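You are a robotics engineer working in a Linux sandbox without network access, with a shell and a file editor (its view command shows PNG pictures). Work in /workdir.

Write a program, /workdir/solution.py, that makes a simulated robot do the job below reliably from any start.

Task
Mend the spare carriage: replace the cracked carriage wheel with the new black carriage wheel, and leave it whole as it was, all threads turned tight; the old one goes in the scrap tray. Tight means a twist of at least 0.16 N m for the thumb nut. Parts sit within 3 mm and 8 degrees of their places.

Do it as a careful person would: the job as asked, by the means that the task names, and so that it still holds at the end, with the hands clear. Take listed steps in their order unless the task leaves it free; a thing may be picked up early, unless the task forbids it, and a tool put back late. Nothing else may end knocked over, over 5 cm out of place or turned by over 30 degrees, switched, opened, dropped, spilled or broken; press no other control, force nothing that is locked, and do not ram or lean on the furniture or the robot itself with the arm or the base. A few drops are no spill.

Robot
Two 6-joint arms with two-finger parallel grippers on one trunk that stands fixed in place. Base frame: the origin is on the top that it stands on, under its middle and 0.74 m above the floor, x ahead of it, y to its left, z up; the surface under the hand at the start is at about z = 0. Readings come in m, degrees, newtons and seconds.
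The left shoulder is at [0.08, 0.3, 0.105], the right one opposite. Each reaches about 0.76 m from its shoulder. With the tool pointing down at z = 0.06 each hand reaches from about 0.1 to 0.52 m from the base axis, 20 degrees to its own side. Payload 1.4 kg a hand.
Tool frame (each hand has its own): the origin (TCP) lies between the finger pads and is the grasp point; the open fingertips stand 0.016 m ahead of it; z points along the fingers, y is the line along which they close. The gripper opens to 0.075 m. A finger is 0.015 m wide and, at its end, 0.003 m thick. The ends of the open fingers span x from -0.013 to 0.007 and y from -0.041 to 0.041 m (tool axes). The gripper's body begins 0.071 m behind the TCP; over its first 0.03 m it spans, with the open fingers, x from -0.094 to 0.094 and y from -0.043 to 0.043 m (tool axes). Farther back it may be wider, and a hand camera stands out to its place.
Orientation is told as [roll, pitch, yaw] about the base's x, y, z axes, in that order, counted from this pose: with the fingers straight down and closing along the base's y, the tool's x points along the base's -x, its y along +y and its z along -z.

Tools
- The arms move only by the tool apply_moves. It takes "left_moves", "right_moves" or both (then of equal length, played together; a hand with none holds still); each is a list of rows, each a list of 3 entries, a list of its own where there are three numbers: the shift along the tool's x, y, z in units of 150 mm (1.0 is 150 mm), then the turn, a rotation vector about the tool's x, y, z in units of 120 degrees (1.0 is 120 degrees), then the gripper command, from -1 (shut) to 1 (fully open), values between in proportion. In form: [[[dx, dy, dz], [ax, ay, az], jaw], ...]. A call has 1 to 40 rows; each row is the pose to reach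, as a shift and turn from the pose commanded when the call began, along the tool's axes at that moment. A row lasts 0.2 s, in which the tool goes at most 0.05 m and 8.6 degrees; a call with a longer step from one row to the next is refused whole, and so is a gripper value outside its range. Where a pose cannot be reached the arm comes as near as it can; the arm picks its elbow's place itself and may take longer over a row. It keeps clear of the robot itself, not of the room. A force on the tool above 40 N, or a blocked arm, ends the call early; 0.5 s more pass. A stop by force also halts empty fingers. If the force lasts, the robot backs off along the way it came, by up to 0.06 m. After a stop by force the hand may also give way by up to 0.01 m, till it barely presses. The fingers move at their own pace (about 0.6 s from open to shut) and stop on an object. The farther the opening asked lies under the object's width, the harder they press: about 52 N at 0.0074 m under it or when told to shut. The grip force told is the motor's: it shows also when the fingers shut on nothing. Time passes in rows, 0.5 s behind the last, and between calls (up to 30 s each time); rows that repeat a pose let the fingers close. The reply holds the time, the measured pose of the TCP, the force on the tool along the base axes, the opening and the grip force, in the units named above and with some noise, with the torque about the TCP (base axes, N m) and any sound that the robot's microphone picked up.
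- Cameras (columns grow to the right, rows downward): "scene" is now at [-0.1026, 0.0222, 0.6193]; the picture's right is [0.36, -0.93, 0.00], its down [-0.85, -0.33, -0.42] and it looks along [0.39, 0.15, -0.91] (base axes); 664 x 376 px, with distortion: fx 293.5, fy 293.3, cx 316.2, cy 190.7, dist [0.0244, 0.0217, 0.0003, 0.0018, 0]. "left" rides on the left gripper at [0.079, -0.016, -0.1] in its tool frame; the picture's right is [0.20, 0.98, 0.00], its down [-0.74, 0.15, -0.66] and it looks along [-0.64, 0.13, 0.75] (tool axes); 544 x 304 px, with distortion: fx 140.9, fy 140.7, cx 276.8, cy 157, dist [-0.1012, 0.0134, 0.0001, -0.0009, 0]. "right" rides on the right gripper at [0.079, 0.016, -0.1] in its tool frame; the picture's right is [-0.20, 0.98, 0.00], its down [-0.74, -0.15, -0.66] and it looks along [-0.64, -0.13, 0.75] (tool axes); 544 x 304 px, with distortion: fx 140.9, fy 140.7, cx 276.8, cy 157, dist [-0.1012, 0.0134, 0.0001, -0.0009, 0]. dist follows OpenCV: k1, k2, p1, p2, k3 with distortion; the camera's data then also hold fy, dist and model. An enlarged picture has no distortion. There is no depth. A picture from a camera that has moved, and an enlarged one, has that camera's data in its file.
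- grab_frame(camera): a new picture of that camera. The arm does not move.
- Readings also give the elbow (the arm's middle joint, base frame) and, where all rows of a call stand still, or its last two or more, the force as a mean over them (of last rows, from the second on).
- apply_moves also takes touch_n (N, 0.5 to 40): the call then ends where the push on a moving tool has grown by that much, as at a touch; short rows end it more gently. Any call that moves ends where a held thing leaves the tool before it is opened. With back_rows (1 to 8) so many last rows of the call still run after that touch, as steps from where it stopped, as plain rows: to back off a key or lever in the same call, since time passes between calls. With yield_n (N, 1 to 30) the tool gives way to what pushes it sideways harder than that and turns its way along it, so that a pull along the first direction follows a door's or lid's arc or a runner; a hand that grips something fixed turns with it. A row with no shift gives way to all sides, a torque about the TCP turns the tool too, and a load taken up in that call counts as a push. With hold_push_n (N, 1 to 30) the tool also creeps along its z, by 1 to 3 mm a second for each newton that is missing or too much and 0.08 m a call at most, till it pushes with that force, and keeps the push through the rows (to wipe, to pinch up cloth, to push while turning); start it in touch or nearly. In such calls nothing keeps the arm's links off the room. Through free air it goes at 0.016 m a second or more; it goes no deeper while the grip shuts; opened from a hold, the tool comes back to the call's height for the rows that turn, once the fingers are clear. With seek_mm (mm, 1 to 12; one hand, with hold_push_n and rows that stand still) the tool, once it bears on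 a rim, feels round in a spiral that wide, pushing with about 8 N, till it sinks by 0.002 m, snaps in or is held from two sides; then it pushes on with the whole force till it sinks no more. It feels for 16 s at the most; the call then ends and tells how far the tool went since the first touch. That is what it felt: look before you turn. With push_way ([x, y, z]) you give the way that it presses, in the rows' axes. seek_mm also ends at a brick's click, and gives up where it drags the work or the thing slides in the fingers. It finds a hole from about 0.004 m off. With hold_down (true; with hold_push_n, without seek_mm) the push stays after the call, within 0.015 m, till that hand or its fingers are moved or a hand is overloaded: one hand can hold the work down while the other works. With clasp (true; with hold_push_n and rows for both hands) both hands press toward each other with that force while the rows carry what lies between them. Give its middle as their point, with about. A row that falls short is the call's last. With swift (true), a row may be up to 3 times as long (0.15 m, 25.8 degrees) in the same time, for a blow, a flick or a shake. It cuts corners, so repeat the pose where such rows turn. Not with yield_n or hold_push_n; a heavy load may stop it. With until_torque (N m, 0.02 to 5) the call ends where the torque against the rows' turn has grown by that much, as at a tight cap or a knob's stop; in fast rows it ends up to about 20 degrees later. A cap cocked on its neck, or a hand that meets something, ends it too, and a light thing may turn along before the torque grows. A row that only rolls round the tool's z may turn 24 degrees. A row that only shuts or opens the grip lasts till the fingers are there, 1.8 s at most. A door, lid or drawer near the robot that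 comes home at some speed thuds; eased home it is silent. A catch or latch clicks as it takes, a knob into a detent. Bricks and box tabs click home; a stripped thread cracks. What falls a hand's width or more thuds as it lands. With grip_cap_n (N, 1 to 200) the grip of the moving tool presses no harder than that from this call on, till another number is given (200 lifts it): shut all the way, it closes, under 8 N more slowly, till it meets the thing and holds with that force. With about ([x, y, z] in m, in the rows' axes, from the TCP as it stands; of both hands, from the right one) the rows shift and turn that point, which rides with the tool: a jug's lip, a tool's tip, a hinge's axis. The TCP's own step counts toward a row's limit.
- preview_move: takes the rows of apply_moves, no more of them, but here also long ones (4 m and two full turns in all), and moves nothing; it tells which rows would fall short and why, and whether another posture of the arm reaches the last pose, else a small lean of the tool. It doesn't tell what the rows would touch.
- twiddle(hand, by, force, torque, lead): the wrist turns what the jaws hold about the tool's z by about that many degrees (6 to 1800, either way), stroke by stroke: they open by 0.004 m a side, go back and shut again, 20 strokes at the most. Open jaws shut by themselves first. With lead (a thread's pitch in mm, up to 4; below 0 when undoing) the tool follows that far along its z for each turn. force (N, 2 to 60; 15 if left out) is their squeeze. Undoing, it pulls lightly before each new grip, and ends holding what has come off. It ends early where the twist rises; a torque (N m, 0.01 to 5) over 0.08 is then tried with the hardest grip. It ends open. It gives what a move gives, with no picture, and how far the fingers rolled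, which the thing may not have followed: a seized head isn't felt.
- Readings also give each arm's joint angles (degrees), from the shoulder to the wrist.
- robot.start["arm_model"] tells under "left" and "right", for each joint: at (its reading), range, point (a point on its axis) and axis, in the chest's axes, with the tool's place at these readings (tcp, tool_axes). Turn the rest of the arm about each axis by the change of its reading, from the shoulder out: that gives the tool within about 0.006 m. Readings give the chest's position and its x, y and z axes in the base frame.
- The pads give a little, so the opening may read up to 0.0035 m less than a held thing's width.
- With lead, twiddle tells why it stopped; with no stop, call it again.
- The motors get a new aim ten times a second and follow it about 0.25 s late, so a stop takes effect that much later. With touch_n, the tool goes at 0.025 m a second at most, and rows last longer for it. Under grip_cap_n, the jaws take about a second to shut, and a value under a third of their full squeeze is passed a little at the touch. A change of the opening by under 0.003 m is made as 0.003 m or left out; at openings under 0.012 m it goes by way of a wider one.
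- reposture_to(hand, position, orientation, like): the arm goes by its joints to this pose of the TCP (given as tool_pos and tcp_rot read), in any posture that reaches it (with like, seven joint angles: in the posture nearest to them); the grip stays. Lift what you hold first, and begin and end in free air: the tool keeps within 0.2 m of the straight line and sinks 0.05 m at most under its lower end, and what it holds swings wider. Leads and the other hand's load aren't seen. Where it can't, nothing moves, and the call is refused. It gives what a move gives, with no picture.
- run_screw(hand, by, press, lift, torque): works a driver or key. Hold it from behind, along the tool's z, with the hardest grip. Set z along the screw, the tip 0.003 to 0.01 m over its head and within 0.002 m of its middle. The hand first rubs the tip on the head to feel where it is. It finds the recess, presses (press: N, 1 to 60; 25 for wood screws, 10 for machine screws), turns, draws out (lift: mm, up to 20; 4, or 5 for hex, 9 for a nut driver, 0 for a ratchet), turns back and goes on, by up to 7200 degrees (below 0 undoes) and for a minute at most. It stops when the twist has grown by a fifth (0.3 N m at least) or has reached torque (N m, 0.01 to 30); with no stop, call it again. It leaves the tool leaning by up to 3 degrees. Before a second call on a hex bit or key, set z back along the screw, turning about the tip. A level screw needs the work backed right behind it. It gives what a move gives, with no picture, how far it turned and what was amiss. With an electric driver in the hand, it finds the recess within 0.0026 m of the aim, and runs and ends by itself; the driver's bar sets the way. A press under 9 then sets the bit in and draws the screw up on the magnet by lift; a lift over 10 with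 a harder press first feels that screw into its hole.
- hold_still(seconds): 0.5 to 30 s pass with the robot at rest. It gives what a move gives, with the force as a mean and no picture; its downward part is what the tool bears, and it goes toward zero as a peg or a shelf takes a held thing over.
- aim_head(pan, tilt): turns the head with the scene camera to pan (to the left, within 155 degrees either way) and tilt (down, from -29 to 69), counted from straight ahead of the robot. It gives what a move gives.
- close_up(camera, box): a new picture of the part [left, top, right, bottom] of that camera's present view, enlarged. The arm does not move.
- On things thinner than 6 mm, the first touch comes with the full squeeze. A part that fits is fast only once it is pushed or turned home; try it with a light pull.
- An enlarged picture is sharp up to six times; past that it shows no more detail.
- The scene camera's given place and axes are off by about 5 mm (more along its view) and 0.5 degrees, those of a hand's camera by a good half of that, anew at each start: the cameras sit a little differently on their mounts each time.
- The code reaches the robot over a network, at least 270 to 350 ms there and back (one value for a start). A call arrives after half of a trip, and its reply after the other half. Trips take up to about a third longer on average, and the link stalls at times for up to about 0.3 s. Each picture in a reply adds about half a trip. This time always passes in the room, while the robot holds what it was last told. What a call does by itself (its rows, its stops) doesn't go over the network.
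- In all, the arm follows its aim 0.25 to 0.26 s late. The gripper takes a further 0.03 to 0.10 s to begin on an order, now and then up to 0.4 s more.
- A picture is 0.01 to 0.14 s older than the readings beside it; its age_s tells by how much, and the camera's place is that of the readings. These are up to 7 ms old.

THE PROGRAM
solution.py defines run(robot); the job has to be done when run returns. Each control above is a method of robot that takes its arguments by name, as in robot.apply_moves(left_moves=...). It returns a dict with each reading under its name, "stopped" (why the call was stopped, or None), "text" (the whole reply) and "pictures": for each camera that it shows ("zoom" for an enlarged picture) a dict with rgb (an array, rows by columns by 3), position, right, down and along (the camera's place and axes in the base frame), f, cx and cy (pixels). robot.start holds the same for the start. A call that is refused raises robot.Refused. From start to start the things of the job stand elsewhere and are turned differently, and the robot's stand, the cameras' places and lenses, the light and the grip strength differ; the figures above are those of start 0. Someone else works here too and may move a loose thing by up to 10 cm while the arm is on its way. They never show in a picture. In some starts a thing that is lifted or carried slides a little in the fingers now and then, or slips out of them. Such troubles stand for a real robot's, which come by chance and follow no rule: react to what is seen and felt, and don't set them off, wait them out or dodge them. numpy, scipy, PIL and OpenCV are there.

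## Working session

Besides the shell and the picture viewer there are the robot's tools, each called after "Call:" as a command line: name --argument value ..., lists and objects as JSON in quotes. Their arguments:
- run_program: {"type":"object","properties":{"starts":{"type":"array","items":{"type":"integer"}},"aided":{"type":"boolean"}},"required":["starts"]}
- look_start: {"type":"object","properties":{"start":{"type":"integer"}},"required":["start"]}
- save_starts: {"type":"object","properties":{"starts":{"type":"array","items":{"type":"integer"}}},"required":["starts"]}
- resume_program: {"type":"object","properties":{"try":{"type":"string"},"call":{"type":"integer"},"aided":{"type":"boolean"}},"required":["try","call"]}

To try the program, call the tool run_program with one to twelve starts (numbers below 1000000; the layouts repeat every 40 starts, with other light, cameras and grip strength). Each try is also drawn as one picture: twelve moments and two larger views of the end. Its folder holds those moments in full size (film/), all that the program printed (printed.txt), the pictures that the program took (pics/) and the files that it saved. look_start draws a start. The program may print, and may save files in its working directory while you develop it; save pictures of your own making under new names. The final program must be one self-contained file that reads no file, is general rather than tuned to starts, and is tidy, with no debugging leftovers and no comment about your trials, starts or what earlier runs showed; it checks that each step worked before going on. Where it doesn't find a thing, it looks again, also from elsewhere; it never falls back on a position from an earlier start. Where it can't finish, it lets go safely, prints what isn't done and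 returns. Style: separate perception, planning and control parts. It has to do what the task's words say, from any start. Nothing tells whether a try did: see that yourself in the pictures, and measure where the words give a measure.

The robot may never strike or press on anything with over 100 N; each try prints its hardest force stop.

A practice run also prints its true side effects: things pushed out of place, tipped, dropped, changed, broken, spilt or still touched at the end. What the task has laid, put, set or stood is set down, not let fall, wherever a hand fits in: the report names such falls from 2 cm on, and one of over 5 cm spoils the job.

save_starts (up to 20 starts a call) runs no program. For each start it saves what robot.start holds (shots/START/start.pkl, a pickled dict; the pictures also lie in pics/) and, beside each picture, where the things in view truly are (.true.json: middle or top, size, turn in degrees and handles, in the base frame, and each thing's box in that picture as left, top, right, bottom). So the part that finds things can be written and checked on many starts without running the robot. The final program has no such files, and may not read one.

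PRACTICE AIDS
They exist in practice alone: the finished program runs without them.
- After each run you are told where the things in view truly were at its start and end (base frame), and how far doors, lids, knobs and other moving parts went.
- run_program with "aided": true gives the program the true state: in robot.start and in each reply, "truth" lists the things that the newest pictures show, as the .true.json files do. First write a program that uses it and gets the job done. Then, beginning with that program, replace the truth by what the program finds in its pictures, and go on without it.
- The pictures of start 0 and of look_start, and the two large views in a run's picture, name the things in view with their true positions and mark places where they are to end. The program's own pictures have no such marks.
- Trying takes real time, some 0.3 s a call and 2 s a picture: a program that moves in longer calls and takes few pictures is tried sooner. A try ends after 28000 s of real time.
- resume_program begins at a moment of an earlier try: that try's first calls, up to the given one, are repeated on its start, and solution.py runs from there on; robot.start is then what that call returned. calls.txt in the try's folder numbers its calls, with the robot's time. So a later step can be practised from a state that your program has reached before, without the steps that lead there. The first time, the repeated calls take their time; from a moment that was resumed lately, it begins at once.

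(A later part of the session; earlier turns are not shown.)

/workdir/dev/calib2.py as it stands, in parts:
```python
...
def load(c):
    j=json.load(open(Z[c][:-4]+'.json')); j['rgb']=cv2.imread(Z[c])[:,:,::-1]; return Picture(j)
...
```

```bash
cd /workdir && grep -n "> \(remove\|scrap\|install\|unscrew\|take\|set_down\|fit_on\|screw_down\|tighten\)" runs/013_start3/log.txt | sed 's/  */ /g' | cut -c1-130 | head -60; ls runs/013_start3 | head; head -c 1500 runs/013_start3/calls.txt
```

```text
10: 21 25.2 > remove thumb nut(carriage 0.0)
12: 21 25.2 > unscrew right thumb nut(carriage 0.0) S0/-19..101
91: 91 300.4 > take right thumb nut(carriage 7.5) T(cost 0.5 lean 0 end [370.0 -230.0 0.0 h13 t0.0])
107: 108 331.6 > set_down right [370.0 -230.0 0.0 h13 t0.0] table
116: 118 350.7 > remove thumb nut(carriage 0.0)
118: 118 350.7 > unscrew right thumb nut(carriage 0.0) S15/-20..100
194: 184 618.1 > take right thumb nut(carriage 7.5) T(cost 1.1 lean 5 end [290.0 -250.0 0.0 h12 t0.0])
206: 197 642.0 > set_down right [290.0 -250.0 0.0 h12 t0.0] table
215: 207 662.0 > remove thumb nut(carriage 0.0)
217: 207 662.0 > unscrew right thumb nut(carriage 0.0) S10/-32..88
291: 271 925.2 > take right thumb nut(carriage 7.5) T(cost 1.1 lean 0 end [210.0 10.0 0.0 h64 t0.0])
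307: 288 960.3 > set_down right [210.0 10.0 0.0 h64 t0.0] table
316: 298 979.7 > remove top plate(carriage 0.0)
318: 298 979.7 > take right top plate(carriage 0.0) T(cost 1.6 lean 15 end [150.0 -90.0 0.0 h67 t0.0])
333: 314 1007.9 > set_down right [150.0 -90.0 0.0 h67 t0.0] table
342: 324 1026.0 > remove spacer(carriage 0.0)
344: 324 1026.0 > take right spacer(carriage 0.0) T(cost 0.8 lean 0 end [310.0 -330.0 0.0 h-7 t0.0])
356: 337 1048.9 > set_down right [310.0 -330.0 0.0 h-7 t0.0] table
365: 347 1068.8 > scrap cracked wheel(carriage 0.0)
368: 348 1072.3 > take left cracked wheel(carriage 0.0) T(cost 0.6 lean 10 end [383.2 193.6 4.0 h-18 t0.0])
384: 365 1106.4 > set_down left [383.2 193.6 4.0 h-18 t0.0] tray
394: 376 1128.5 > install new wheel(table 0.0)
397: 377 1132.1 > take right new wheel(table 0.0) T(cost 0.0 lean 0 end [321.8 -68.5 20.0 h41 t0.0])
414: 394 1165.4 > fit_on right [321.8 -68.5 20.0 h41 t0.0]
443: 418 1208.9 > install spacer(table 0.0)
445: 418 1208.9 > take right spacer(table 0.0) T(cost 0.0 lean 0 end [321.8 -68.5 32.0 h41 t0.0])
456: 429 1231.4 > fit_on right [321.8 -68.5 32.0 h41 t0.0]
481: 450 1266.5 > install top plate(table 0.0)
483: 450 1266.5 > take right top plate(table 0.0) T(cost 0.8 lean 15 end [361.8 -68.6 44.0 h-0 t0.0])
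494: 461 1287.7 > fit_on right [361.8 -68.6 44.0 h-0 t0.0]
519: 482 1321.2 > install thumb nut(table 7.5)
521: 482 1321.2 > take right thumb nut(table 7.5) T(cost 0.0 lean 0 end [321.8 -68.5 53.0 h41 t0.0])
532: 493 1343.0 > fit_on right [321.8 -68.5 53.0 h41 t0.0]
566: 519 1389.6 > screw_down right thumb nut(carriage 7.5) S0/-19..101
629: 576 1649.7 > tighten right thumb nut(carriage 1.2) S0/-19..101 0.09
633: 587 1667.6 > install thumb nut(table 7.5)
635: 587 1667.6 > take right thumb nut(table 7.5) T(cost 0.5 lean 5 end [397.9 -16.6 53.0 h100 t0.0])
653: 601 1702.7 > install thumb nut(table 7.5)
655: 601 1702.7 > take right thumb nut(table 7.5) T(cost 0.5 lean 5 end [397.9 -16.6 53.0 h100 t0.0])
673: 615 1734.9 > install thumb nut(table 7.5)
675: 615 1734.9 > take right thumb nut(table 7.5) T(cost 0.5 lean 5 end [397.9 -16.6 53.0 h100 t0.0])
693: 629 1766.3 > install thumb nut(table 7.5)
695: 629 1766.3 > take right thumb nut(table 7.5) T(cost 0.5 lean 5 end [397.9 -16.6 53.0 h100 t0.0])
713: 643 1797.8 > install thumb nut(table 7.5)
715: 643 1797.8 > take right thumb nut(table 7.5) T(cost 0.5 lean 5 end [397.9 -16.6 53.0 h100 t0.0])
733: 657 1829.2 > install thumb nut(table 7.5)
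735: 657 1829.2 > take right thumb nut(table 7.5) T(cost 0.5 lean 5 end [397.9 -16.6 53.0 h100 t0.0])
calls.txt
f0005_scene.jpg
f0006_scene.jpg
f0007_scene.jpg
f0108_thumbnut.jpg
f0309_topplate.jpg
f0311_carriage.jpg
f0312_carriage.jpg
f0314_topplate.jpg
f0316_topplate.jpg
1 0.2 s close_up
2 0.7 s close_up
3 2.4 s aim_head
4 2.7 s grab_frame
5 3.3 s close_up
6 4.7 s close_up
7 5.6 s close_up
8 7.5 s aim_head
9 7.8 s grab_frame
10 10.1 s aim_head
11 10.4 s grab_frame
12 12.1 s reposture_to
13 15.0 s apply_moves
14 16.0 s reposture_to
15 18.7 s apply_moves
16 20.4 s aim_head
17 20.8 s grab_frame
18 22.7 s aim_head
19 23.0 s grab_frame
20 25.2 s aim_head
21 25.6 s grab_frame
22 30.9 s apply_moves
23 31.2 s close_up
24 33.4 s apply_moves
25 33.8 s close_up
26 35.2 s apply_moves
27 35.5 s close_up
28 40.0 s apply_moves
29 40.3 s close_up
30 44.5 s apply_moves
31 44.8 s close_up
32 49.1 s apply_moves
33 49.4 s close_up
34 49.9 s close_up
35 55.0 s apply_moves
36 61.9 s apply_moves
37 66.7 s apply_moves
38 73.8 s apply_moves
39 78.7 s apply_moves
40 85.5 s apply_moves
41 85.8 s close_up
42 86.4 s close_up
43 91.5 s apply_moves
44 98.3 s apply_moves
45 103.2 s apply_moves
46 110.0 s apply_moves
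47 114.9 s apply_moves
48 121.8 s apply_moves
49 122.1 s close_up
50 122.6 s close_up
51 127.7 s apply_moves
52 134.5 s apply_moves
53 139.4 s apply_moves
54 146.3 s apply_moves
55 151.3 s apply_moves
56 158.4 s apply_moves
57 158.7 s close_up
58 159.2 s close_up
59 164.2 s apply_moves
60 171.1 s apply_moves
61 176.0 s apply_moves
62 182.9 s apply_moves
63 187.7 s apply_moves
64 194.6 s apply_moves
65 194.9 s close_up
66 195.5 s close_up
67 200.6 s apply_moves
68 207.4 s apply_moves
69 212.2 s apply_moves
70 219.1 s apply_moves
71 224.2 s apply_moves
72 231.0 s 
```

```bash
cd /workdir && sed -n 1,130p runs/013_start3/log.txt | sed 's/  */ /g' | cut -c1-170
```

```text
 0 0.0 > survey 
 5 2.4 examine carriage [360. -72. 0.] 0.98 405 [361.8 -68.6 0.0 h-0 t0.0]
 6 2.4 examine scrap tray [390. 189. 0.] 0.97 97 [395.9 187.8 0.0 h65 t0.0]
 7 2.4 examine new wheel [ 411. -315. 0.] 0.94 83 [412.4 -320.1 0.0 h0 t0.0]
 11 10.1 > rest left
 11 10.1 > travel left [260.1 300.1 150.0 h-180 t0.0] 0.075
 13 15.0 > rest right
 13 15.0 > travel right [260.1 -299.9 150.0 h180 t0.0] 0.075
 21 25.2 carriage [361.8 -68.6 0.0 h-0 t0.0] cracked [-40. 0.] tray [395.9 187.8 0.0 h65 t0.0] wheel [412.4 -320.1 0.0 h0 t0.0]
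 21 25.2 > remove thumb nut(carriage 0.0)
 21 25.2 > rest left
 21 25.2 > unscrew right thumb nut(carriage 0.0) S0/-19..101
 21 25.2 > close_in right thumb nut(carriage 0.0) [0.0 0.0 19.0 h180 t0.0] -18.52
 21 25.2 > travel right [321.8 -68.5 128.0 h161 t0.0] 0.047
 23 30.9 fit carriage 0.98 331 d [-1.8 -9.2 -1.4] [-2. 1.5 2.6] sd [0.2 0.1 0.2] [0.2 0.3 0.1]
 23 30.9 > travel right [321.8 -68.5 98.0 h161 t0.0] 0.047
 25 33.4 fit carriage 0.96 292 d [ 1.4 -2. 0.3] [-0.2 -0. -0.4] sd [0.2 0.1 0.2] [0.2 0.3 0.1]
 27 35.2 fit carriage 0.95 278 d [-0.4 0. -0.3] [-0.2 -0. -0.2] sd [0.2 0.1 0.2] [0.2 0.3 0.1]
 28 40.0 settled [-0.2 -0.2 -0.1] [ 0.2 -0.1 -0. ] sag [ 0. 0.1 -0.1 0.1 0. 0. ]
 29 40.0 fit carriage 0.95 249 d [0. 1.6 0.2] [ 0.1 -0.1 -0. ] sd [0.2 0.1 0.2] [0.2 0.3 0.1]
 30 44.5 settled [-1. -1. -2.5] [-0.3 0.5 -0.1] sag [ 0. -0. -0.2 0.1 0. -0. ]
 31 44.5 fit carriage 0.96 224 d [-0.1 0.1 0.3] [0.1 0.1 0.1] sd [0.2 0.1 0.2] [0.2 0.3 0.1]
 32 49.1 settled [-0.5 -0.8 -0.8] [-0.1 0.2 0. ] sag [ 0.1 -0. -0.2 0.1 0. 0. ]
 33 49.1 fit carriage 0.97 234 d [-0.3 0.1 0. ] [ 0.1 -0. 0.1] sd [0.2 0.1 0.2] [0.2 0.3 0.1]
 34 49.1 fit thumbnut 0.85 53 d [-0. 0.1 0.1] [-0.3 -0.3 -0. ] sd [0.2 0.2 0.3] [0.7 0.8 0. ]
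 34 49.1 lift 0.056 believed 0.0
 35 55.0 turned True tool [320.6 -68.8 73.1 h-79 t0.3] F [3.6, 3.0, 1.0] T -0.1 o 27.0
 36 61.9 settled [-1.2 0.8 -0.9] [-0.3 0.4 0.4] sag [-0. -0.2 -0.1 -0.1 0. 0.1]
 37 66.7 turned True tool [320.6 -69.7 73.1 h-79 t0.5] F [4.1, 4.4, 1.1] T -0.1 o 28.7
 38 73.8 settled [-1.2 -0.4 -3.4] [-0.4 0.5 0.1] sag [-0. -0.3 -0.2 -0.1 0. 0.1]
 39 78.7 turned True tool [320.3 -68.5 71.1 h-79 t0.3] F [2.0, 4.3, 1.3] T -0.07 o 28.3
 40 85.5 settled [ 0.1 0.6 -1.8] [-0.1 0. 0.4] sag [-0.1 -0.4 -0.2 0. 0. 0.2]
 41 85.5 fit carriage 0.96 222 d [0. 0.2 0.1] [-0.1 -0.1 0.3] sd [0.2 0.1 0.2] [0.2 0.3 0.1]
 42 85.5 fit thumbnut 0.89 55 d [-0. -0.1 0. ] [ 0. -0.1 0. ] sd [0.2 0.2 0.3] [0.8 0.8 0. ]
 42 85.5 lift 1.298 believed 1.25
 43 91.5 turned True tool [320.4 -68.5 73.3 h-79 t0.3] F [3.1, 4.3, 0.0] T -0.11 o 26.9
 44 98.3 settled [-1.3 -1.6 0.6] [-0.1 0.2 -0.1] sag [-0. -0.3 -0.3 -0.1 0. 0.2]
 45 103.2 turned True tool [320.4 -69.6 75.9 h-79 t0.4] F [4.9, 3.3, 2.2] T -0.07 o 28.6
 46 110.0 settled [-0.1 -0.3 -0.1] [ 0.1 -0.1 -0.1] sag [-0. -0.3 -0.4 0. 0. 0.2]
 47 114.9 turned True tool [320.2 -68.6 76.1 h-79 t0.1] F [3.6, 3.4, 1.1] T -0.11 o 28.3
 48 121.8 settled [1.3 1.1 0. ] [ 0.1 -0.2 0.1] sag [-0. -0.3 -0.3 0.1 0. 0.2]
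 49 121.8 fit carriage 0.98 236 d [ 0.5 -0.5 -0.1] [ 0.1 -0.1 0.4] sd [0.2 0.1 0.2] [0.2 0.3 0.1]
 50 121.8 fit thumbnut 0.82 51 d [ 0. -0.1 0. ] [0.8 0.4 0. ] sd [0.2 0.2 0.3] [0.8 0.8 0. ]
 50 121.8 lift 2.506 believed 2.492
 51 127.7 turned True tool [320.0 -67.9 76.3 h-79 t0.2] F [3.5, 4.6, 2.0] T -0.07 o 26.9
 52 134.5 settled [ 0.8 -0.6 -0.1] [-0.1 0.2 0. ] sag [ 0. -0.4 -0.2 -0. 0. 0.3]
 53 139.4 turned True tool [319.7 -67.8 76.3 h-79 t0.1] F [3.2, 4.1, 0.5] T -0.09 o 28.6
 54 146.3 settled [ 0.3 0.2 -0.6] [ 0. 0. -0.1] sag [ 0. -0.5 -0.2 -0. 0.1 0.3]
 55 151.3 turned True tool [319.8 -67.9 76.2 h-79 t0.4] F [4.7, 5.4, 0.2] T -0.08 o 28.3
 56 158.4 settled [-0.2 0.7 0.3] [-0.1 -0. 0. ] sag [-0. -0.5 -0.1 -0.1 0. 0.2]
 57 158.4 fit carriage 0.97 241 d [-0.4 0.2 -0. ] [0. 0. 0.1] sd [0.2 0.1 0.2] [0.2 0.4 0.1]
 58 158.4 fit thumbnut 0.90 56 d [ 0.1 -0. 0.1] [-0.2 -0.3 -0. ] sd [0.2 0.2 0.3] [0.8 0.8 0. ]
 58 158.4 lift 3.848 believed 3.699
 59 164.2 turned True tool [319.9 -68.0 77.8 h-79 t0.2] F [4.3, 3.5, 1.1] T -0.14 o 27.0
 60 171.1 settled [ 0.1 1.5 -0.3] [ 0.1 -0.1 0. ] sag [-0.1 -0.5 -0.1 -0. 0.1 0.2]
 61 176.0 turned True tool [320.6 -69.0 77.8 h-79 t0.2] F [5.1, 3.7, 2.7] T -0.06 o 28.7
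 62 182.9 settled [1. 0.1 1.1] [ 0.1 -0.1 -0.1] sag [-0. -0.5 0. -0. 0.1 0.2]
 63 187.7 turned True tool [320.3 -68.6 79.1 h-79 t0.2] F [4.6, 4.2, 4.0] T -0.09 o 28.3
 64 194.6 settled [-1.3 -2.2 2. ] [-0.1 0.1 0. ] sag [ 0. -0.4 -0.1 -0.2 0.1 0.2]
 65 194.6 fit carriage 0.95 261 d [0. 0.3 0.2] [-0. -0. 0.6] sd [0.2 0.1 0.2] [0.2 0.3 0.2]
 66 194.6 fit thumbnut 0.94 58 d [ 0. -0.2 0.1] [ 0.4 -0.6 -0. ] sd [0.2 0.2 0.3] [0.8 0.7 0. ]
 66 194.6 lift 5.164 believed 5.041
 67 200.6 turned True tool [320.5 -69.5 80.9 h-79 t0.0] F [4.3, 4.0, 2.3] T -0.1 o 27.0
 68 207.4 settled [-0.6 0.7 -1.5] [-0.2 0.2 0. ] sag [-0. -0.5 -0.1 -0.2 0.1 0.2]
 69 212.2 turned True tool [320.2 -69.4 77.8 h-80 t0.3] F [3.0, 3.6, 0.9] T -0.1 o 28.6
 70 219.1 settled [0.2 0.9 0.1] [-0.1 -0. -0.3] sag [-0.1 -0.5 0. -0.2 0. 0.1]
 71 224.2 turned True tool [320.0 -68.6 79.6 h-79 t0.3] F [3.2, 3.7, 3.7] T -0.09 o 28.3
 72 231.0 settled [-1.6 -0.9 -2.8] [-0.1 0.2 0. ] sag [-0.1 -0.4 -0.2 -0. 0. 0.1]
 73 231.0 fit carriage 0.94 238 d [-0.3 0.3 -0.1] [ 0. -0. 0.3] sd [0.2 0.1 0.2] [0.2 0.4 0.2]
 74 231.0 fit thumbnut 0.85 53 d [ 0. -0.1 -0.1] [ 0.2 -0.7 -0. ] sd [0.2 0.2 0.3] [0.8 0.7 0. ]
 74 231.0 lift 6.264 believed 6.358
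 75 236.9 turned True tool [320.1 -69.7 77.6 h-79 t0.4] F [4.0, 3.9, 0.9] T -0.06 o 26.9
 76 243.8 settled [-1.1 -0.5 -0.3] [-0.1 0.2 0.1] sag [-0.1 -0.4 -0.3 -0.1 0. 0.1]
 77 250.7 turned True tool [320.0 -69.3 80.1 h-79 t0.4] F [2.5, 4.5, 1.7] T -0.12 o 28.6
 78 257.6 settled [-0.9 0.3 0.6] [ 0. -0.1 0.1] sag [-0.1 -0.4 -0.3 -0. 0.1 0.1]
 79 263.8 turned True tool [320.6 -69.6 81.0 h-79 t0.4] F [4.1, 5.0, 2.6] T -0.06 o 28.3
 80 270.6 settled [1.8 0.3 0.8] [ 0.2 -0.2 -0.1] sag [-0.1 -0.4 -0.2 -0. 0.1 0.1]
 81 270.6 fit carriage 0.96 251 d [ 0.2 -0.7 0.3] [ 0.2 -0.2 0.3] sd [0.2 0.1 0.2] [0.2 0.4 0.2]
 82 270.6 fit thumbnut 0.85 53 d [0.2 0. 0.6] [-0.1 0.3 0. ] sd [0.2 0.2 0.3] [0.7 0.8 0. ]
 82 270.6 lift 8.059 believed 7.458
 83 276.7 turned True tool [320.7 -67.8 81.5 h-79 t0.2] F [2.5, 5.0, 2.7] T -0.03 o 26.8
 84 283.5 settled [-0.1 -0.4 -2.4] [-0.2 0.2 -0.1] sag [-0.1 -0.5 -0.3 0. 0.1 0.1]
 85 288.5 !! STOP apply_moves stopped in row 19 (right hand): the torque grew by the amount asked; the commanded pose is now the measured one
 85 288.5 turned False tool [320.3 -69.3 78.0 h-83 t0.1] F [-0.3, -0.2, -0.1] T -0.07 o 28.7
 88 297.5 settled [ 0.8 -0.4 1.4] [ 0.1 -0.1 0.1] sag [-0. -0.5 -0.2 -0. 0.1 0.2]
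 89 297.5 fit carriage 0.96 254 d [ 0.3 -0.2 0.2] [ 0.1 -0. 0.5] sd [0.2 0.1 0.2] [0.2 0.4 0.2]
 90 297.5 fit thumbnut 0.87 54 d [-0. -0.2 0.2] [0.9 0.2 0. ] sd [0.2 0.2 0.3] [0.8 0.8 0. ]
 90 297.5 lift 7.738 believed 7.5
 90 297.5 > rise right 0.024
 91 300.4 > rest left
 91 300.4 > take right thumb nut(carriage 7.5) T(cost 0.5 lean 0 end [370.0 -230.0 0.0 h13 t0.0])
 91 300.4 > close_in right thumb nut(carriage 7.5) [0.0 0.0 19.0 h180 t0.0] 41.48
 91 300.4 > travel right [321.8 -68.5 103.5 h-139 t0.0] 0.047
 93 304.2 fit carriage 0.97 342 d [-1.6 1. 0.4] [0.2 0.3 0.6] sd [0.2 0.1 0.2] [0.2 0.3 0.1]
 95 306.1 fit carriage 0.97 339 d [-1.3 0.1 0.2] [0.2 0.3 0.3] sd [0.2 0.1 0.2] [0.2 0.3 0.1]
 96 311.1 settled [0.4 0. 2.3] [ 0.3 -0.3 -0.3] sag [-0. -0.3 -0.2 -0. 0.1 0.1]
 97 311.1 fit carriage 0.98 331 d [ 1. -1. 0.4] [ 0.3 0.1 -0. ] sd [0.2 0.1 0.2] [0.2 0.3 0.1]
 98 315.6 settled [0. 0. 3.] [ 0.1 -0.3 -0.1] sag [-0. -0.2 -0.1 -0.1 0. 0. ]
 99 315.6 fit carriage 0.97 324 d [0.3 0.4 0. ] [0.1 0.1 0. ] sd [0.2 0.1 0.2] [0.2 0.3 0.1]
 100 320.2 settled [-0.8 0.4 1.3] [ 0.1 -0.2 0. ] sag [-0.1 -0.1 -0.1 -0.1 0. -0. ]
 101 320.2 fit carriage 0.97 324 d [-0.3 0.7 -0.1] [ 0.1 -0.2 0.1] sd [0.2 0.1 0.2] [0.2 0.3 0.1]
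 102 324.7 settled [0.7 0.4 1.4] [ 0.2 -0.3 0.1] sag [-0.1 -0. -0.1 -0.1 0. 0. ]
 104 326.5 fit thumbnut 0.82 37 d [ 0.1 -0.3 0.1] [-0. -0. -0.] sd [0.4 0.2 0.4] [0.7 0.9 0. ]
 106 328.8 fit carriage 0.97 322 d [ 0.1 -0.2 0.3] [ 0.2 -0. 0.1] sd [0.2 0.1 0.2] [0.2 0.3 0.1]
 108 331.6 fit thumbnut 0.73 33 d [-2.5 -0.2 0.5] [ 0. 0.2 -0. ] sd [0.4 0.2 0.5] [0.8 1.2 0. ]
 108 331.6 hold [3.1 0.2 19.8 h180 t0.4] part [-41.2 -1.7 84.8 h42 t0.2] o 26.8 F [-1.5, -0.8, -3.1]
 108 331.6 > set_down right [370.0 -230.0 0.0 h13 t0.0] table
 108 331.6 > travel right [373.0 -229.1 64.8 h-167 t0.4]
 110 335.9 fit thumbnut 0.84 38 d [-0.1 0. 0.2] [-0.2 -0.6 -0. ] sd [0.4 0.2 0.5] [0.8 1. 0. ]
 110 335.9 hold [3.4 0.1 19.6 h180 t0.4] part [9.7 -163.2 43.5 h12 t0.7] o 26.8 F [0.9, -0.1, 1.1]
 112 341.7 settled [ 1. -0.4 0.4] [ 0.2 0. -0. ] sag [-0. -0.1 0. -0.2 0.1 0.1]
 115 346.3 released [370.8 -229.5 -0.2 h12 t0.5] tool [374.4 -228.1 17.5 h-168 t0.3] F [1.4, 0.2, 1.7] T 0.06 o 46.8
 115 346.3 > rise right 0.02
 117 348.1 fit thumbnut 0.89 55 d [ 1.3 -0.4 -0.7] [-0.1 -0.2 0. ] sd [0.3 0.2 0.4] [0.9 0.8 0. ]
 117 348.1 > rise right 0.025
 118 350.7 > remove thumb nut(carriage 0.0)
 118 350.7 > rest left
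 118 350.7 > unscrew right thumb nut(carriage 0.0) S15/-20..100
 118 350.7 > close_in right thumb nut(carriage 0.0) [-2.9 0.0 20.0 h180 t15.0] -20.01
 118 350.7 > travel right [395.1 -15.6 99.0 h160 t15.0] 0.047
 120 355.7 fit carriage 0.96 280 d [2. 1.7 0.1] [ 0.1 -0.9 0.3] sd [0.1 0.2 0.2] [0.2 0.3 0.1]
 122 357.6 fit carriage 0.95 270 d [-0.1 -1.2 0.8] [-0.1 -0.4 0. ] sd [0.1 0.2 0.2] [0.2 0.3 0.1]
 123 362.3 settled [ 0.7 0.3 -0.7] [ 0.1 0.2 -0. ] sag [ 0. -0.2 0.1 -0.2 0.1 0.1]
 124 362.3 fit carriage 0.96 261 d [-0.2 0.6 -0.3] [ 0.1 -0.3 0.1] sd [0.1 0.2 0.2] [0.2 0.3 0.1]
 125 366.9 settled [-1.1 -1.2 -1.7] [-0.1 0.1 0. ] sag [ 0. -0.1 -0.1 -0.1 0.1 0.1]
 126 366.9 fit carriage 0.96 253 d [-0.4 0.6 0.2] [ 0.1 -0.2 0.2] sd [0.1 0.2 0.2] [0.2 0.3 0.1]
 127 371.5 settled [-0. -0.7 -0.6] [ 0. 0. -0.2] sag [ 0.1 -0.1 -0.2 0. 0.2 0.1]
 128 371.5 fit carriage 0.95 255 d [ 0.1 -0.1 0.1] [ 0. -0.1 0.1] sd [0.1 0.2 0.2] [0.2 0.3 0.1]
 129 371.5 fit thumbnut 0.87 54 d [0.1 0.1 0.7] [ 0. -0.1 0. ] sd [0.3 0.2 0.2] [0.7 0.6 0. ]
 129 371.5 lift 0.699 believed 0.0
```

```bash
cd /workdir && grep -h "!!" runs/013_start3/log.txt | sed 's/  */ /g' | cut -c1-260 | head -20; sed -n 532,660p runs/013_start3/log.txt | grep -v "fit carriage 0.9" | sed 's/  */ /g' | cut -c1-150; python3 -c "
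import pickle
s=pickle.load(open('shots/3/start.pkl','rb')); print(s['arm_model']['left']['range']); print(s['text'][:1500])"
```

```text
 85 288.5 !! STOP apply_moves stopped in row 19 (right hand): the torque grew by the amount asked; the commanded pose is now the measured one
 571 1640.7 !! STOP apply_moves stopped in row 19 (right hand): the torque grew by the amount asked; the commanded pose is now the measured one
 586 1665.7 !! TEXT right hand out of reach, approached as far as the arm can: row 1 (row 1: the arm can't take that pose from this posture; short by 0.0 m and 4.0 degrees)
 600 1699.4 !! TROUBLE the fingers do not get round the thumb nut
 614 1731.4 !! TROUBLE the fingers do not get round the thumb nut
 628 1762.9 !! TROUBLE the fingers do not get round the thumb nut
 642 1794.5 !! TROUBLE the fingers do not get round the thumb nut
 656 1825.9 !! TROUBLE the fingers do not get round the thumb nut
 670 1857.3 !! TROUBLE the fingers do not get round the thumb nut
 493 1343.0 > fit_on right [321.8 -68.5 53.0 h41 t0.0]
 493 1343.0 > travel right [322.2 -68.1 98.6 h-139 t0.9]
 496 1348.3 fit thumbnut 0.86 38 d [ 0.1 0.1 -2.6] [-0.2 -2. -0. ] sd [0.4 0.2 0.5] [0.8 1.1 0. ]
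 496 1348.3 hold [1.2 -0.0 22.2 h180 t2.9] part [-39.5 2.1 77.5 h42 t2.1] o 26.8 F [-4.2, -4.1, -2.9]
 497 1353.6 settled [ 0.5 0.2 -0.2] [ 0.1 -0.2 0.1] sag [ 0. 0.1 -0.2 -0.1 0.1 0.1]
 499 1353.6 fit thumbnut 0.89 40 d [ 0.1 -0.2 -0.1] [-0.1 -0.8 0. ] sd [0.3 0.2 0.5] [0.7 0.9 0. ]
 499 1353.6 hold [1.4 0.1 22.2 h180 t3.7] part [-38.9 0.6 70.8 h42 t1.1] o 26.8 F [-1.9, -1.3, -1.2]
 500 1359.7 pressed None tool [324.8 -65.5 87.7 h-139 t2.6] F [-0.8, -1.3, 1.6] T -0.01 o 26.8
 502 1359.7 fit thumbnut 0.89 39 d [ 0.2 -0. -0.2] [-0.1 -0.2 0. ] sd [0.3 0.2 0.5] [0.7 0.8 0. ]
 502 1359.7 hold [1.3 0.1 22.4 h180 t4.0] part [-37.8 2.1 65.4 h41 t1.4] o 26.8 F [-0.8, -1.3, 1.6]
 503 1365.8 pressed None tool [321.7 -67.8 87.9 h-139 t3.3] F [2.8, 4.3, 5.3] T -0.04 o 26.8
 505 1365.8 fit thumbnut 0.84 38 d [ 0.1 -0. -0.2] [ 0. 0. -0.] sd [0.3 0.2 0.5] [0.7 0.8 0. ]
 505 1365.8 hold [1.2 0.2 22.6 h180 t4.0] part [-41.3 0.1 65.1 h41 t0.7] o 26.8 F [2.8, 4.3, 5.3]
 506 1372.0 pressed None tool [324.9 -67.6 87.8 h-139 t2.9] F [-1.1, 0.3, 2.6] T -0.02 o 26.8
 508 1372.0 fit thumbnut 0.86 38 d [-0.1 0. 0.3] [-0.1 0.1 0. ] sd [0.3 0.2 0.5] [0.7 0.9 0. ]
 508 1372.0 hold [1.4 0.1 22.3 h180 t3.9] part [-37.6 0.7 65.5 h41 t1.1] o 26.8 F [-1.1, 0.3, 2.6]
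 509 1378.0 pressed None tool [320.9 -67.9 87.7 h-139 t3.1] F [3.2, 2.8, 7.0] T -0.01 o 26.8
 511 1378.0 fit thumbnut 0.86 38 d [ 0. -0. -0.1] [-0.1 0.2 -0. ] sd [0.3 0.2 0.5] [0.8 0.8 0. ]
 511 1378.0 hold [1.3 0.1 22.4 h180 t3.7] part [-41.2 -1.1 65.4 h42 t0.7] o 26.8 F [3.2, 2.8, 7.0]
 512 1384.2 pressed None tool [322.3 -67.7 83.6 h-139 t3.6] F [-0.4, -0.4, 1.8] T 0.0 o 26.8
 514 1384.2 fit thumbnut 0.86 38 d [ 0. -0.1 0.2] [-0.2 -0.9 -0. ] sd [0.3 0.2 0.5] [0.8 0.8 0. ]
 514 1384.2 hold [1.6 0.1 22.2 h180 t4.6] part [-40.2 0.0 61.3 h41 t1.1] o 26.8 F [-0.4, -0.4, 1.8]
 516 1387.7 released [321.5 -69.0 61.6 h41 t1.0] tool [321.9 -67.8 83.8 h-139 t3.7] F [-3.1, -1.7, -0.5] T 0.0 o 46.8
 516 1387.7 > rise right 0.024
 519 1389.6 fit thumbnut 0.85 53 d [-0.1 0.1 0.6] [-0.3 -1. -0. ] sd [0.2 0.2 0.4] [0.8 0.9 0. ]
 519 1389.6 > rest left
 519 1389.6 > screw_down right thumb nut(carriage 7.5) S0/-19..101
 519 1389.6 > close_in right thumb nut(carriage 7.5) [0.0 0.0 19.0 h180 t0.0] 101.5
 519 1389.6 > travel right [321.8 -68.5 103.5 h-79 t0.0] 0.047
 524 1401.0 settled [0.3 1. 1.1] [ 0.1 0. -0. ] sag [ 0. 0. 0. -0.2 0.1 0.1]
 526 1405.5 settled [ 0.2 -0.5 -0.3] [ 0. 0.1 -0. ] sag [ 0.1 0. -0. -0.2 0.1 0.1]
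 527 1411.2 turned True tool [321.6 -68.2 79.0 h162 t0.2] F [4.1, 3.9, 2.9] T 0.11 o 28.6
 528 1418.5 settled [-0.2 -1. -3.2] [-0.4 0.4 -0.3] sag [ 0.1 -0.1 -0.1 -0.2 0.1 0. ]
 529 1424.1 turned True tool [321.0 -67.8 76.0 h162 t0.4] F [3.5, 3.0, -0.2] T 0.07 o 27.0
 530 1431.4 settled [-1. -0.5 -2.3] [-0.3 0.4 -0.3] sag [ 0.1 -0.3 -0.1 -0.2 0.1 -0. ]
 531 1437.0 turned True tool [321.3 -67.6 76.5 h162 t0.5] F [5.3, 3.4, 1.8] T 0.07 o 28.6
 532 1444.3 settled [ 0.2 -0.8 -0.4] [-0.2 0.1 -0.1] sag [ 0.1 -0.3 -0. -0.3 0.1 -0.1]
 534 1444.3 fit thumbnut 0.81 50 d [0.1 0.2 0.6] [ 0.1 -0.1 -0. ] sd [0.1 0.3 0.3] [0.7 0.8 0. ]
 534 1444.3 lift 6.824 believed 6.25
 535 1451.5 turned True tool [320.9 -67.3 78.0 h162 t0.2] F [4.1, 3.8, 2.5] T 0.08 o 28.3
 536 1458.7 settled [-0.7 -1. -1.4] [ 0. -0. -0.1] sag [ 0.2 -0.2 -0.3 -0.1 0.1 -0.1]
 537 1464.4 turned True tool [320.7 -66.9 77.2 h163 t0.3] F [2.9, 3.5, 1.7] T 0.09 o 27.0
 538 1471.7 settled [-1.1 -0.1 -0.6] [-0.1 0.1 0. ] sag [ 0.1 -0.2 -0.3 -0.1 0.1 -0.1]
 539 1477.3 turned True tool [321.1 -67.1 77.4 h163 t0.3] F [4.2, 4.6, 1.2] T 0.08 o 28.7
 540 1484.6 settled [ 0.1 -0.4 -0.2] [-0.1 -0. -0.1] sag [ 0.1 -0.2 -0.4 -0.1 0.1 -0.1]
 542 1484.6 fit thumbnut 0.82 51 d [0.1 0.2 0.5] [-0.1 0.3 -0. ] sd [0.1 0.3 0.3] [0.7 0.8 0. ]
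 542 1484.6 lift 6.103 believed 5.574
 543 1491.7 turned True tool [321.0 -66.7 77.5 h162 t0.5] F [4.2, 4.4, 2.4] T 0.11 o 28.3
 544 1499.0 settled [0.2 1.1 1.5] [ 0.1 0. -0. ] sag [ 0.1 -0.2 -0.2 -0.2 0.1 -0.1]
 545 1504.6 turned True tool [322.4 -67.0 79.4 h162 t0.8] F [4.5, 5.2, 3.1] T 0.1 o 26.9
 546 1511.9 settled [ 0.8 0.8 -0.1] [ 0.1 -0.1 -0. ] sag [ 0.1 -0.3 -0.1 -0.2 0.1 -0.1]
 547 1517.6 turned True tool [322.1 -67.7 77.0 h162 t0.5] F [4.2, 4.8, 3.8] T 0.07 o 28.6
 548 1524.8 settled [-1.2 -0. -0.3] [-0. -0. 0.1] sag [ 0.1 -0.2 -0.2 -0.2 0.1 -0.2]
 550 1524.8 fit thumbnut 0.85 53 d [-0.1 0.1 -0.2] [ 0.2 -0.9 -0. ] sd [0.1 0.2 0.3] [0.7 0.7 0. ]
 550 1524.8 lift 4.671 believed 4.853
 551 1532.3 turned True tool [321.5 -67.2 76.5 h162 t0.4] F [4.3, 4.7, 2.2] T 0.09 o 28.3
 552 1539.6 settled [-0.6 -0.2 0.5] [ 0.1 -0. -0.1] sag [ 0.1 -0.2 -0.3 -0.1 0.1 -0.2]
 553 1545.0 turned True tool [321.9 -67.5 76.9 h162 t0.6] F [3.1, 4.3, 2.1] T 0.12 o 27.0
 554 1552.3 settled [ 0.1 -0.3 -0.5] [ 0. -0. -0.3] sag [ 0.1 -0.2 -0.3 -0.1 0.1 -0.3]
 555 1558.4 turned True tool [321.3 -67.1 75.1 h162 t0.4] F [3.1, 2.8, 1.2] T 0.11 o 28.6
 556 1565.6 settled [-0.9 -0.8 -1.8] [-0.3 0.2 0.2] sag [ 0.1 -0.2 -0.4 -0.1 0.1 -0.2]
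 557 1565.6 fit carriage 0.88 183 d [ 0. 0.4 -0.8] [-0.3 0.3 -0.5] sd [0.2 0.1 0.3] [0.3 0.5 0.2]
 558 1565.6 fit thumbnut 0.85 53 d [0.1 0.2 0.2] [-0.2 -0.6 -0. ] sd [0.1 0.3 0.3] [0.8 0.8 0. ]
 558 1565.6 lift 3.661 believed 3.421
 559 1572.8 turned True tool [321.0 -66.7 73.5 h162 t0.4] F [4.6, 4.9, 0.9] T 0.11 o 28.5
 560 1580.1 settled [1. 1.4 1.1] [ 0.3 -0.2 -0. ] sag [ 0.1 -0.2 -0.3 -0.1 0.1 -0.2]
 561 1585.7 turned True tool [322.7 -67.2 76.1 h162 t0.4] F [3.0, 4.0, 2.3] T 0.11 o 26.9
 562 1593.0 settled [ 0. -0.8 -0.7] [-0.1 0.1 0.2] sag [ 0.1 -0.2 -0.3 -0.1 0.1 -0.2]
 563 1599.1 turned True tool [321.2 -67.0 74.1 h162 t0.4] F [2.9, 5.4, 1.3] T 0.09 o 28.6
 564 1606.6 settled [ 0.3 -0.2 0.3] [ 0. -0. -0.1] sag [ 0.1 -0.2 -0.3 -0.1 0.1 -0.2]
 566 1606.6 fit thumbnut 0.90 56 d [-0.1 0.1 0. ] [ 0.1 -0.9 -0. ] sd [0.1 0.2 0.3] [0.7 0.7 0. ]
 566 1606.6 lift 2.417 believed 2.411
 567 1614.5 turned True tool [321.4 -66.9 74.5 h162 t0.4] F [4.4, 4.2, 1.9] T 0.09 o 28.3
 568 1621.8 settled [ 0. 0.3 -1.1] [-0.1 0.1 0.2] sag [ 0.1 -0.3 -0.3 -0.1 0.1 -0.1]
 569 1627.5 turned True tool [321.5 -66.8 72.7 h162 t0.5] F [4.3, 4.2, 0.7] T 0.07 o 27.0
 570 1634.8 settled [ 0.1 -0.7 -0.4] [-0. 0. -0.1] sag [ 0.1 -0.3 -0.4 -0. 0.1 -0.1]
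 571 1640.7 !! STOP apply_moves stopped in row 19 (right hand): the torque grew by the amount asked; the commanded pose is now the measured one
 571 1640.7 turned False tool [321.3 -67.0 72.8 h164 t0.3] F [-0.4, 0.8, 0.4] T 0.0 o 28.7
 574 1649.7 settled [-0.8 0.4 -1.3] [-0.1 0.1 -0. ] sag [ 0.1 -0.3 -0.4 -0. 0.1 -0.2]
 576 1649.7 fit thumbnut 0.84 52 d [ 0.2 0.1 -0.4] [-1.3 0.2 -0. ] sd [0.2 0.3 0.3] [0.7 0.8 0. ]
 576 1649.7 lift 1.207 believed 1.584
 576 1649.7 > tighten right thumb nut(carriage 1.2) S0/-19..101 0.09
 585 1664.1 tightened True tool [322.9 -66.8 72.7 h-98 t0.1] F [-4.3, -3.3, -1.7] T 0.44 o 26.7
 586 1665.7 !! TEXT right hand out of reach, approached as far as the arm can: row 1 (row 1: the arm can't take that pose from this posture; short by 
 586 1665.7 > rise right 0.02479
 587 1667.6 > install thumb nut(table 7.5)
 587 1667.6 > rest left
 587 1667.6 > take right thumb nut(table 7.5) T(cost 0.5 lean 5 end [397.9 -16.6 53.0 h100 t0.0])
 587 1667.6 > close_in right thumb nut(table 7.5) [-0.9 0.0 19.5 h180 t5.0] 12.16
 587 1667.6 > travel right [290.7 -250.2 59.5 h-168 t5.0] 0.047
 589 1672.1 fit thumbnut 0.97 60 d [-1. -0.4 0.1] [-0.1 -0.2 0. ] sd [0.4 0.2 0.7] [1.1 1. 0. ]
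 591 1674.3 fit thumbnut 0.87 54 d [-0.7 2.4 0. ] [ 0.2 -0.2 0. ] sd [0.3 0.2 0.4] [0.9 0.8 0. ]
 592 1679.7 settled [14. -2.2 6.1] [-0.4 0. 3.5] sag [ 0.2 -0.5 -0.2 -0.2 0.1 0. ]
 593 1679.7 fit thumbnut 0.84 52 d [ 1.8 -1.5 -0.2] [ 0.1 -0.4 0. ] sd [0.3 0.2 0.4] [0.8 0.8 0. ]
 594 1684.6 settled [11.5 -2.1 4.8] [-0.4 0. 3.4] sag [ 0.3 -0.8 0. -0.4 0.1 0.2]
 595 1684.6 fit thumbnut 0.84 52 d [ 0.1 0. -0.5] [ 0. -0.3 -0. ] sd [0.3 0.1 0.4] [0.8 0.7 0. ]
 596 1689.6 settled [10.6 -0.3 5.3] [-0.4 -0. 3.4] sag [ 0.3 -1. 0.2 -0.6 0. 0.4]
 597 1689.6 fit thumbnut 0.84 52 d [ 0.4 0.8 -0.1] [ 0.3 -0.2 0. ] sd [0.3 0.2 0.4] [0.8 0.8 0. ]
 598 1694.4 settled [11.3 -0.7 5.1] [-0.2 -0.2 3. ] sag [ 0.3 -1.2 0.4 -0.9 0. 0.7]
 599 1694.4 fit thumbnut 0.85 53 d [-0. -1.1 0. ] [ 0.1 -0.4 0. ] sd [0.3 0.1 0.4] [0.8 0.8 0. ]
 600 1699.4 settled [ 9.2 -0.3 3. ] [-0.2 -0.2 3.1] sag [ 0.3 -1.4 0.6 -1.1 0. 0.9]
 600 1699.4 !! TROUBLE the fingers do not get round the thumb nut
 600 1699.4 > recover right
 600 1699.4 > rise right 0.03419 0.003
 601 1702.7 > recover left
 601 1702.7 > install thumb nut(table 7.5)
 601 1702.7 > rest left
 601 1702.7 > take right thumb nut(table 7.5) T(cost 0.5 lean 5 end [397.9 -16.6 53.0 h100 t0.0])
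 601 1702.7 > close_in right thumb nut(table 7.5) [-0.9 0.0 19.5 h180 t5.0] 12.2
 601 1702.7 > travel right [290.9 -250.0 59.5 h-168 t5.0] 0.047
 603 1704.2 fit thumbnut 0.97 60 d [-0.6 -0.5 -0.2] [-0.1 -0.2 0. ] sd [0.4 0.2 0.7] [1.1 1.1 0. ]
 605 1706.5 fit thumbnut 0.90 56 d [-1. 1.2 0.2] [-0.1 -0.2 -0. ] sd [0.3 0.2 0.5] [0.9 0.8 0. ]
 606 1712.0 settled [ 9.4 -1.1 3.6] [-0.1 -0.6 2.7] sag [ 0.4 -1.5 0.9 -1.2 0. 1.1]
[[-148.0, 173.0], [-88.0, 118.0], [0.0, 0.0], [2.0, 175.0], [-88.0, 88.0], [2.0, 178.0], [-118.0, 118.0]]
time_s: 0.0
left_tool_pos: [0.3983, 0.2942, 0.1137]
left_tcp_rot: [-0.7, 0.6, 0.2]
left_ft_force: [0.0, -0.1, -0.1]
left_torque: [-0.04, -0.03, 0.0]
left_opening: 0.075
left_gripper_force: 0.1
left_joint angles: [0.6, 25.3, 0.0, 76.2, 79.1, 89.3, 0.8]
left_elbow: [0.193, 0.2991, 0.3441]
right_tool_pos: [0.3971, -0.2942, 0.122]
right_tcp_rot: [0.6, 1.3, -0.4]
right_ft_force: [0.1, 0.4, 0.0]
right_torque: [0.03, -0.03, 0.02]
right_opening: 0.075
right_gripper_force: 0.1
right_joint angles: [0.5, 25.9, 0.0, 73.6, 81.8, 89.3, 0.9]
right_elbow: [0.195, -0.2989, 0.343]
chest position: [0.0001, 0.0001, 0.105]
chest axes: [[1.0, 0.0, 0.0], [0.0, 1.0, 0.0], [0.0, 0.0, 1.0]]
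head pan, tilt: [-6.2, 62.0]
```

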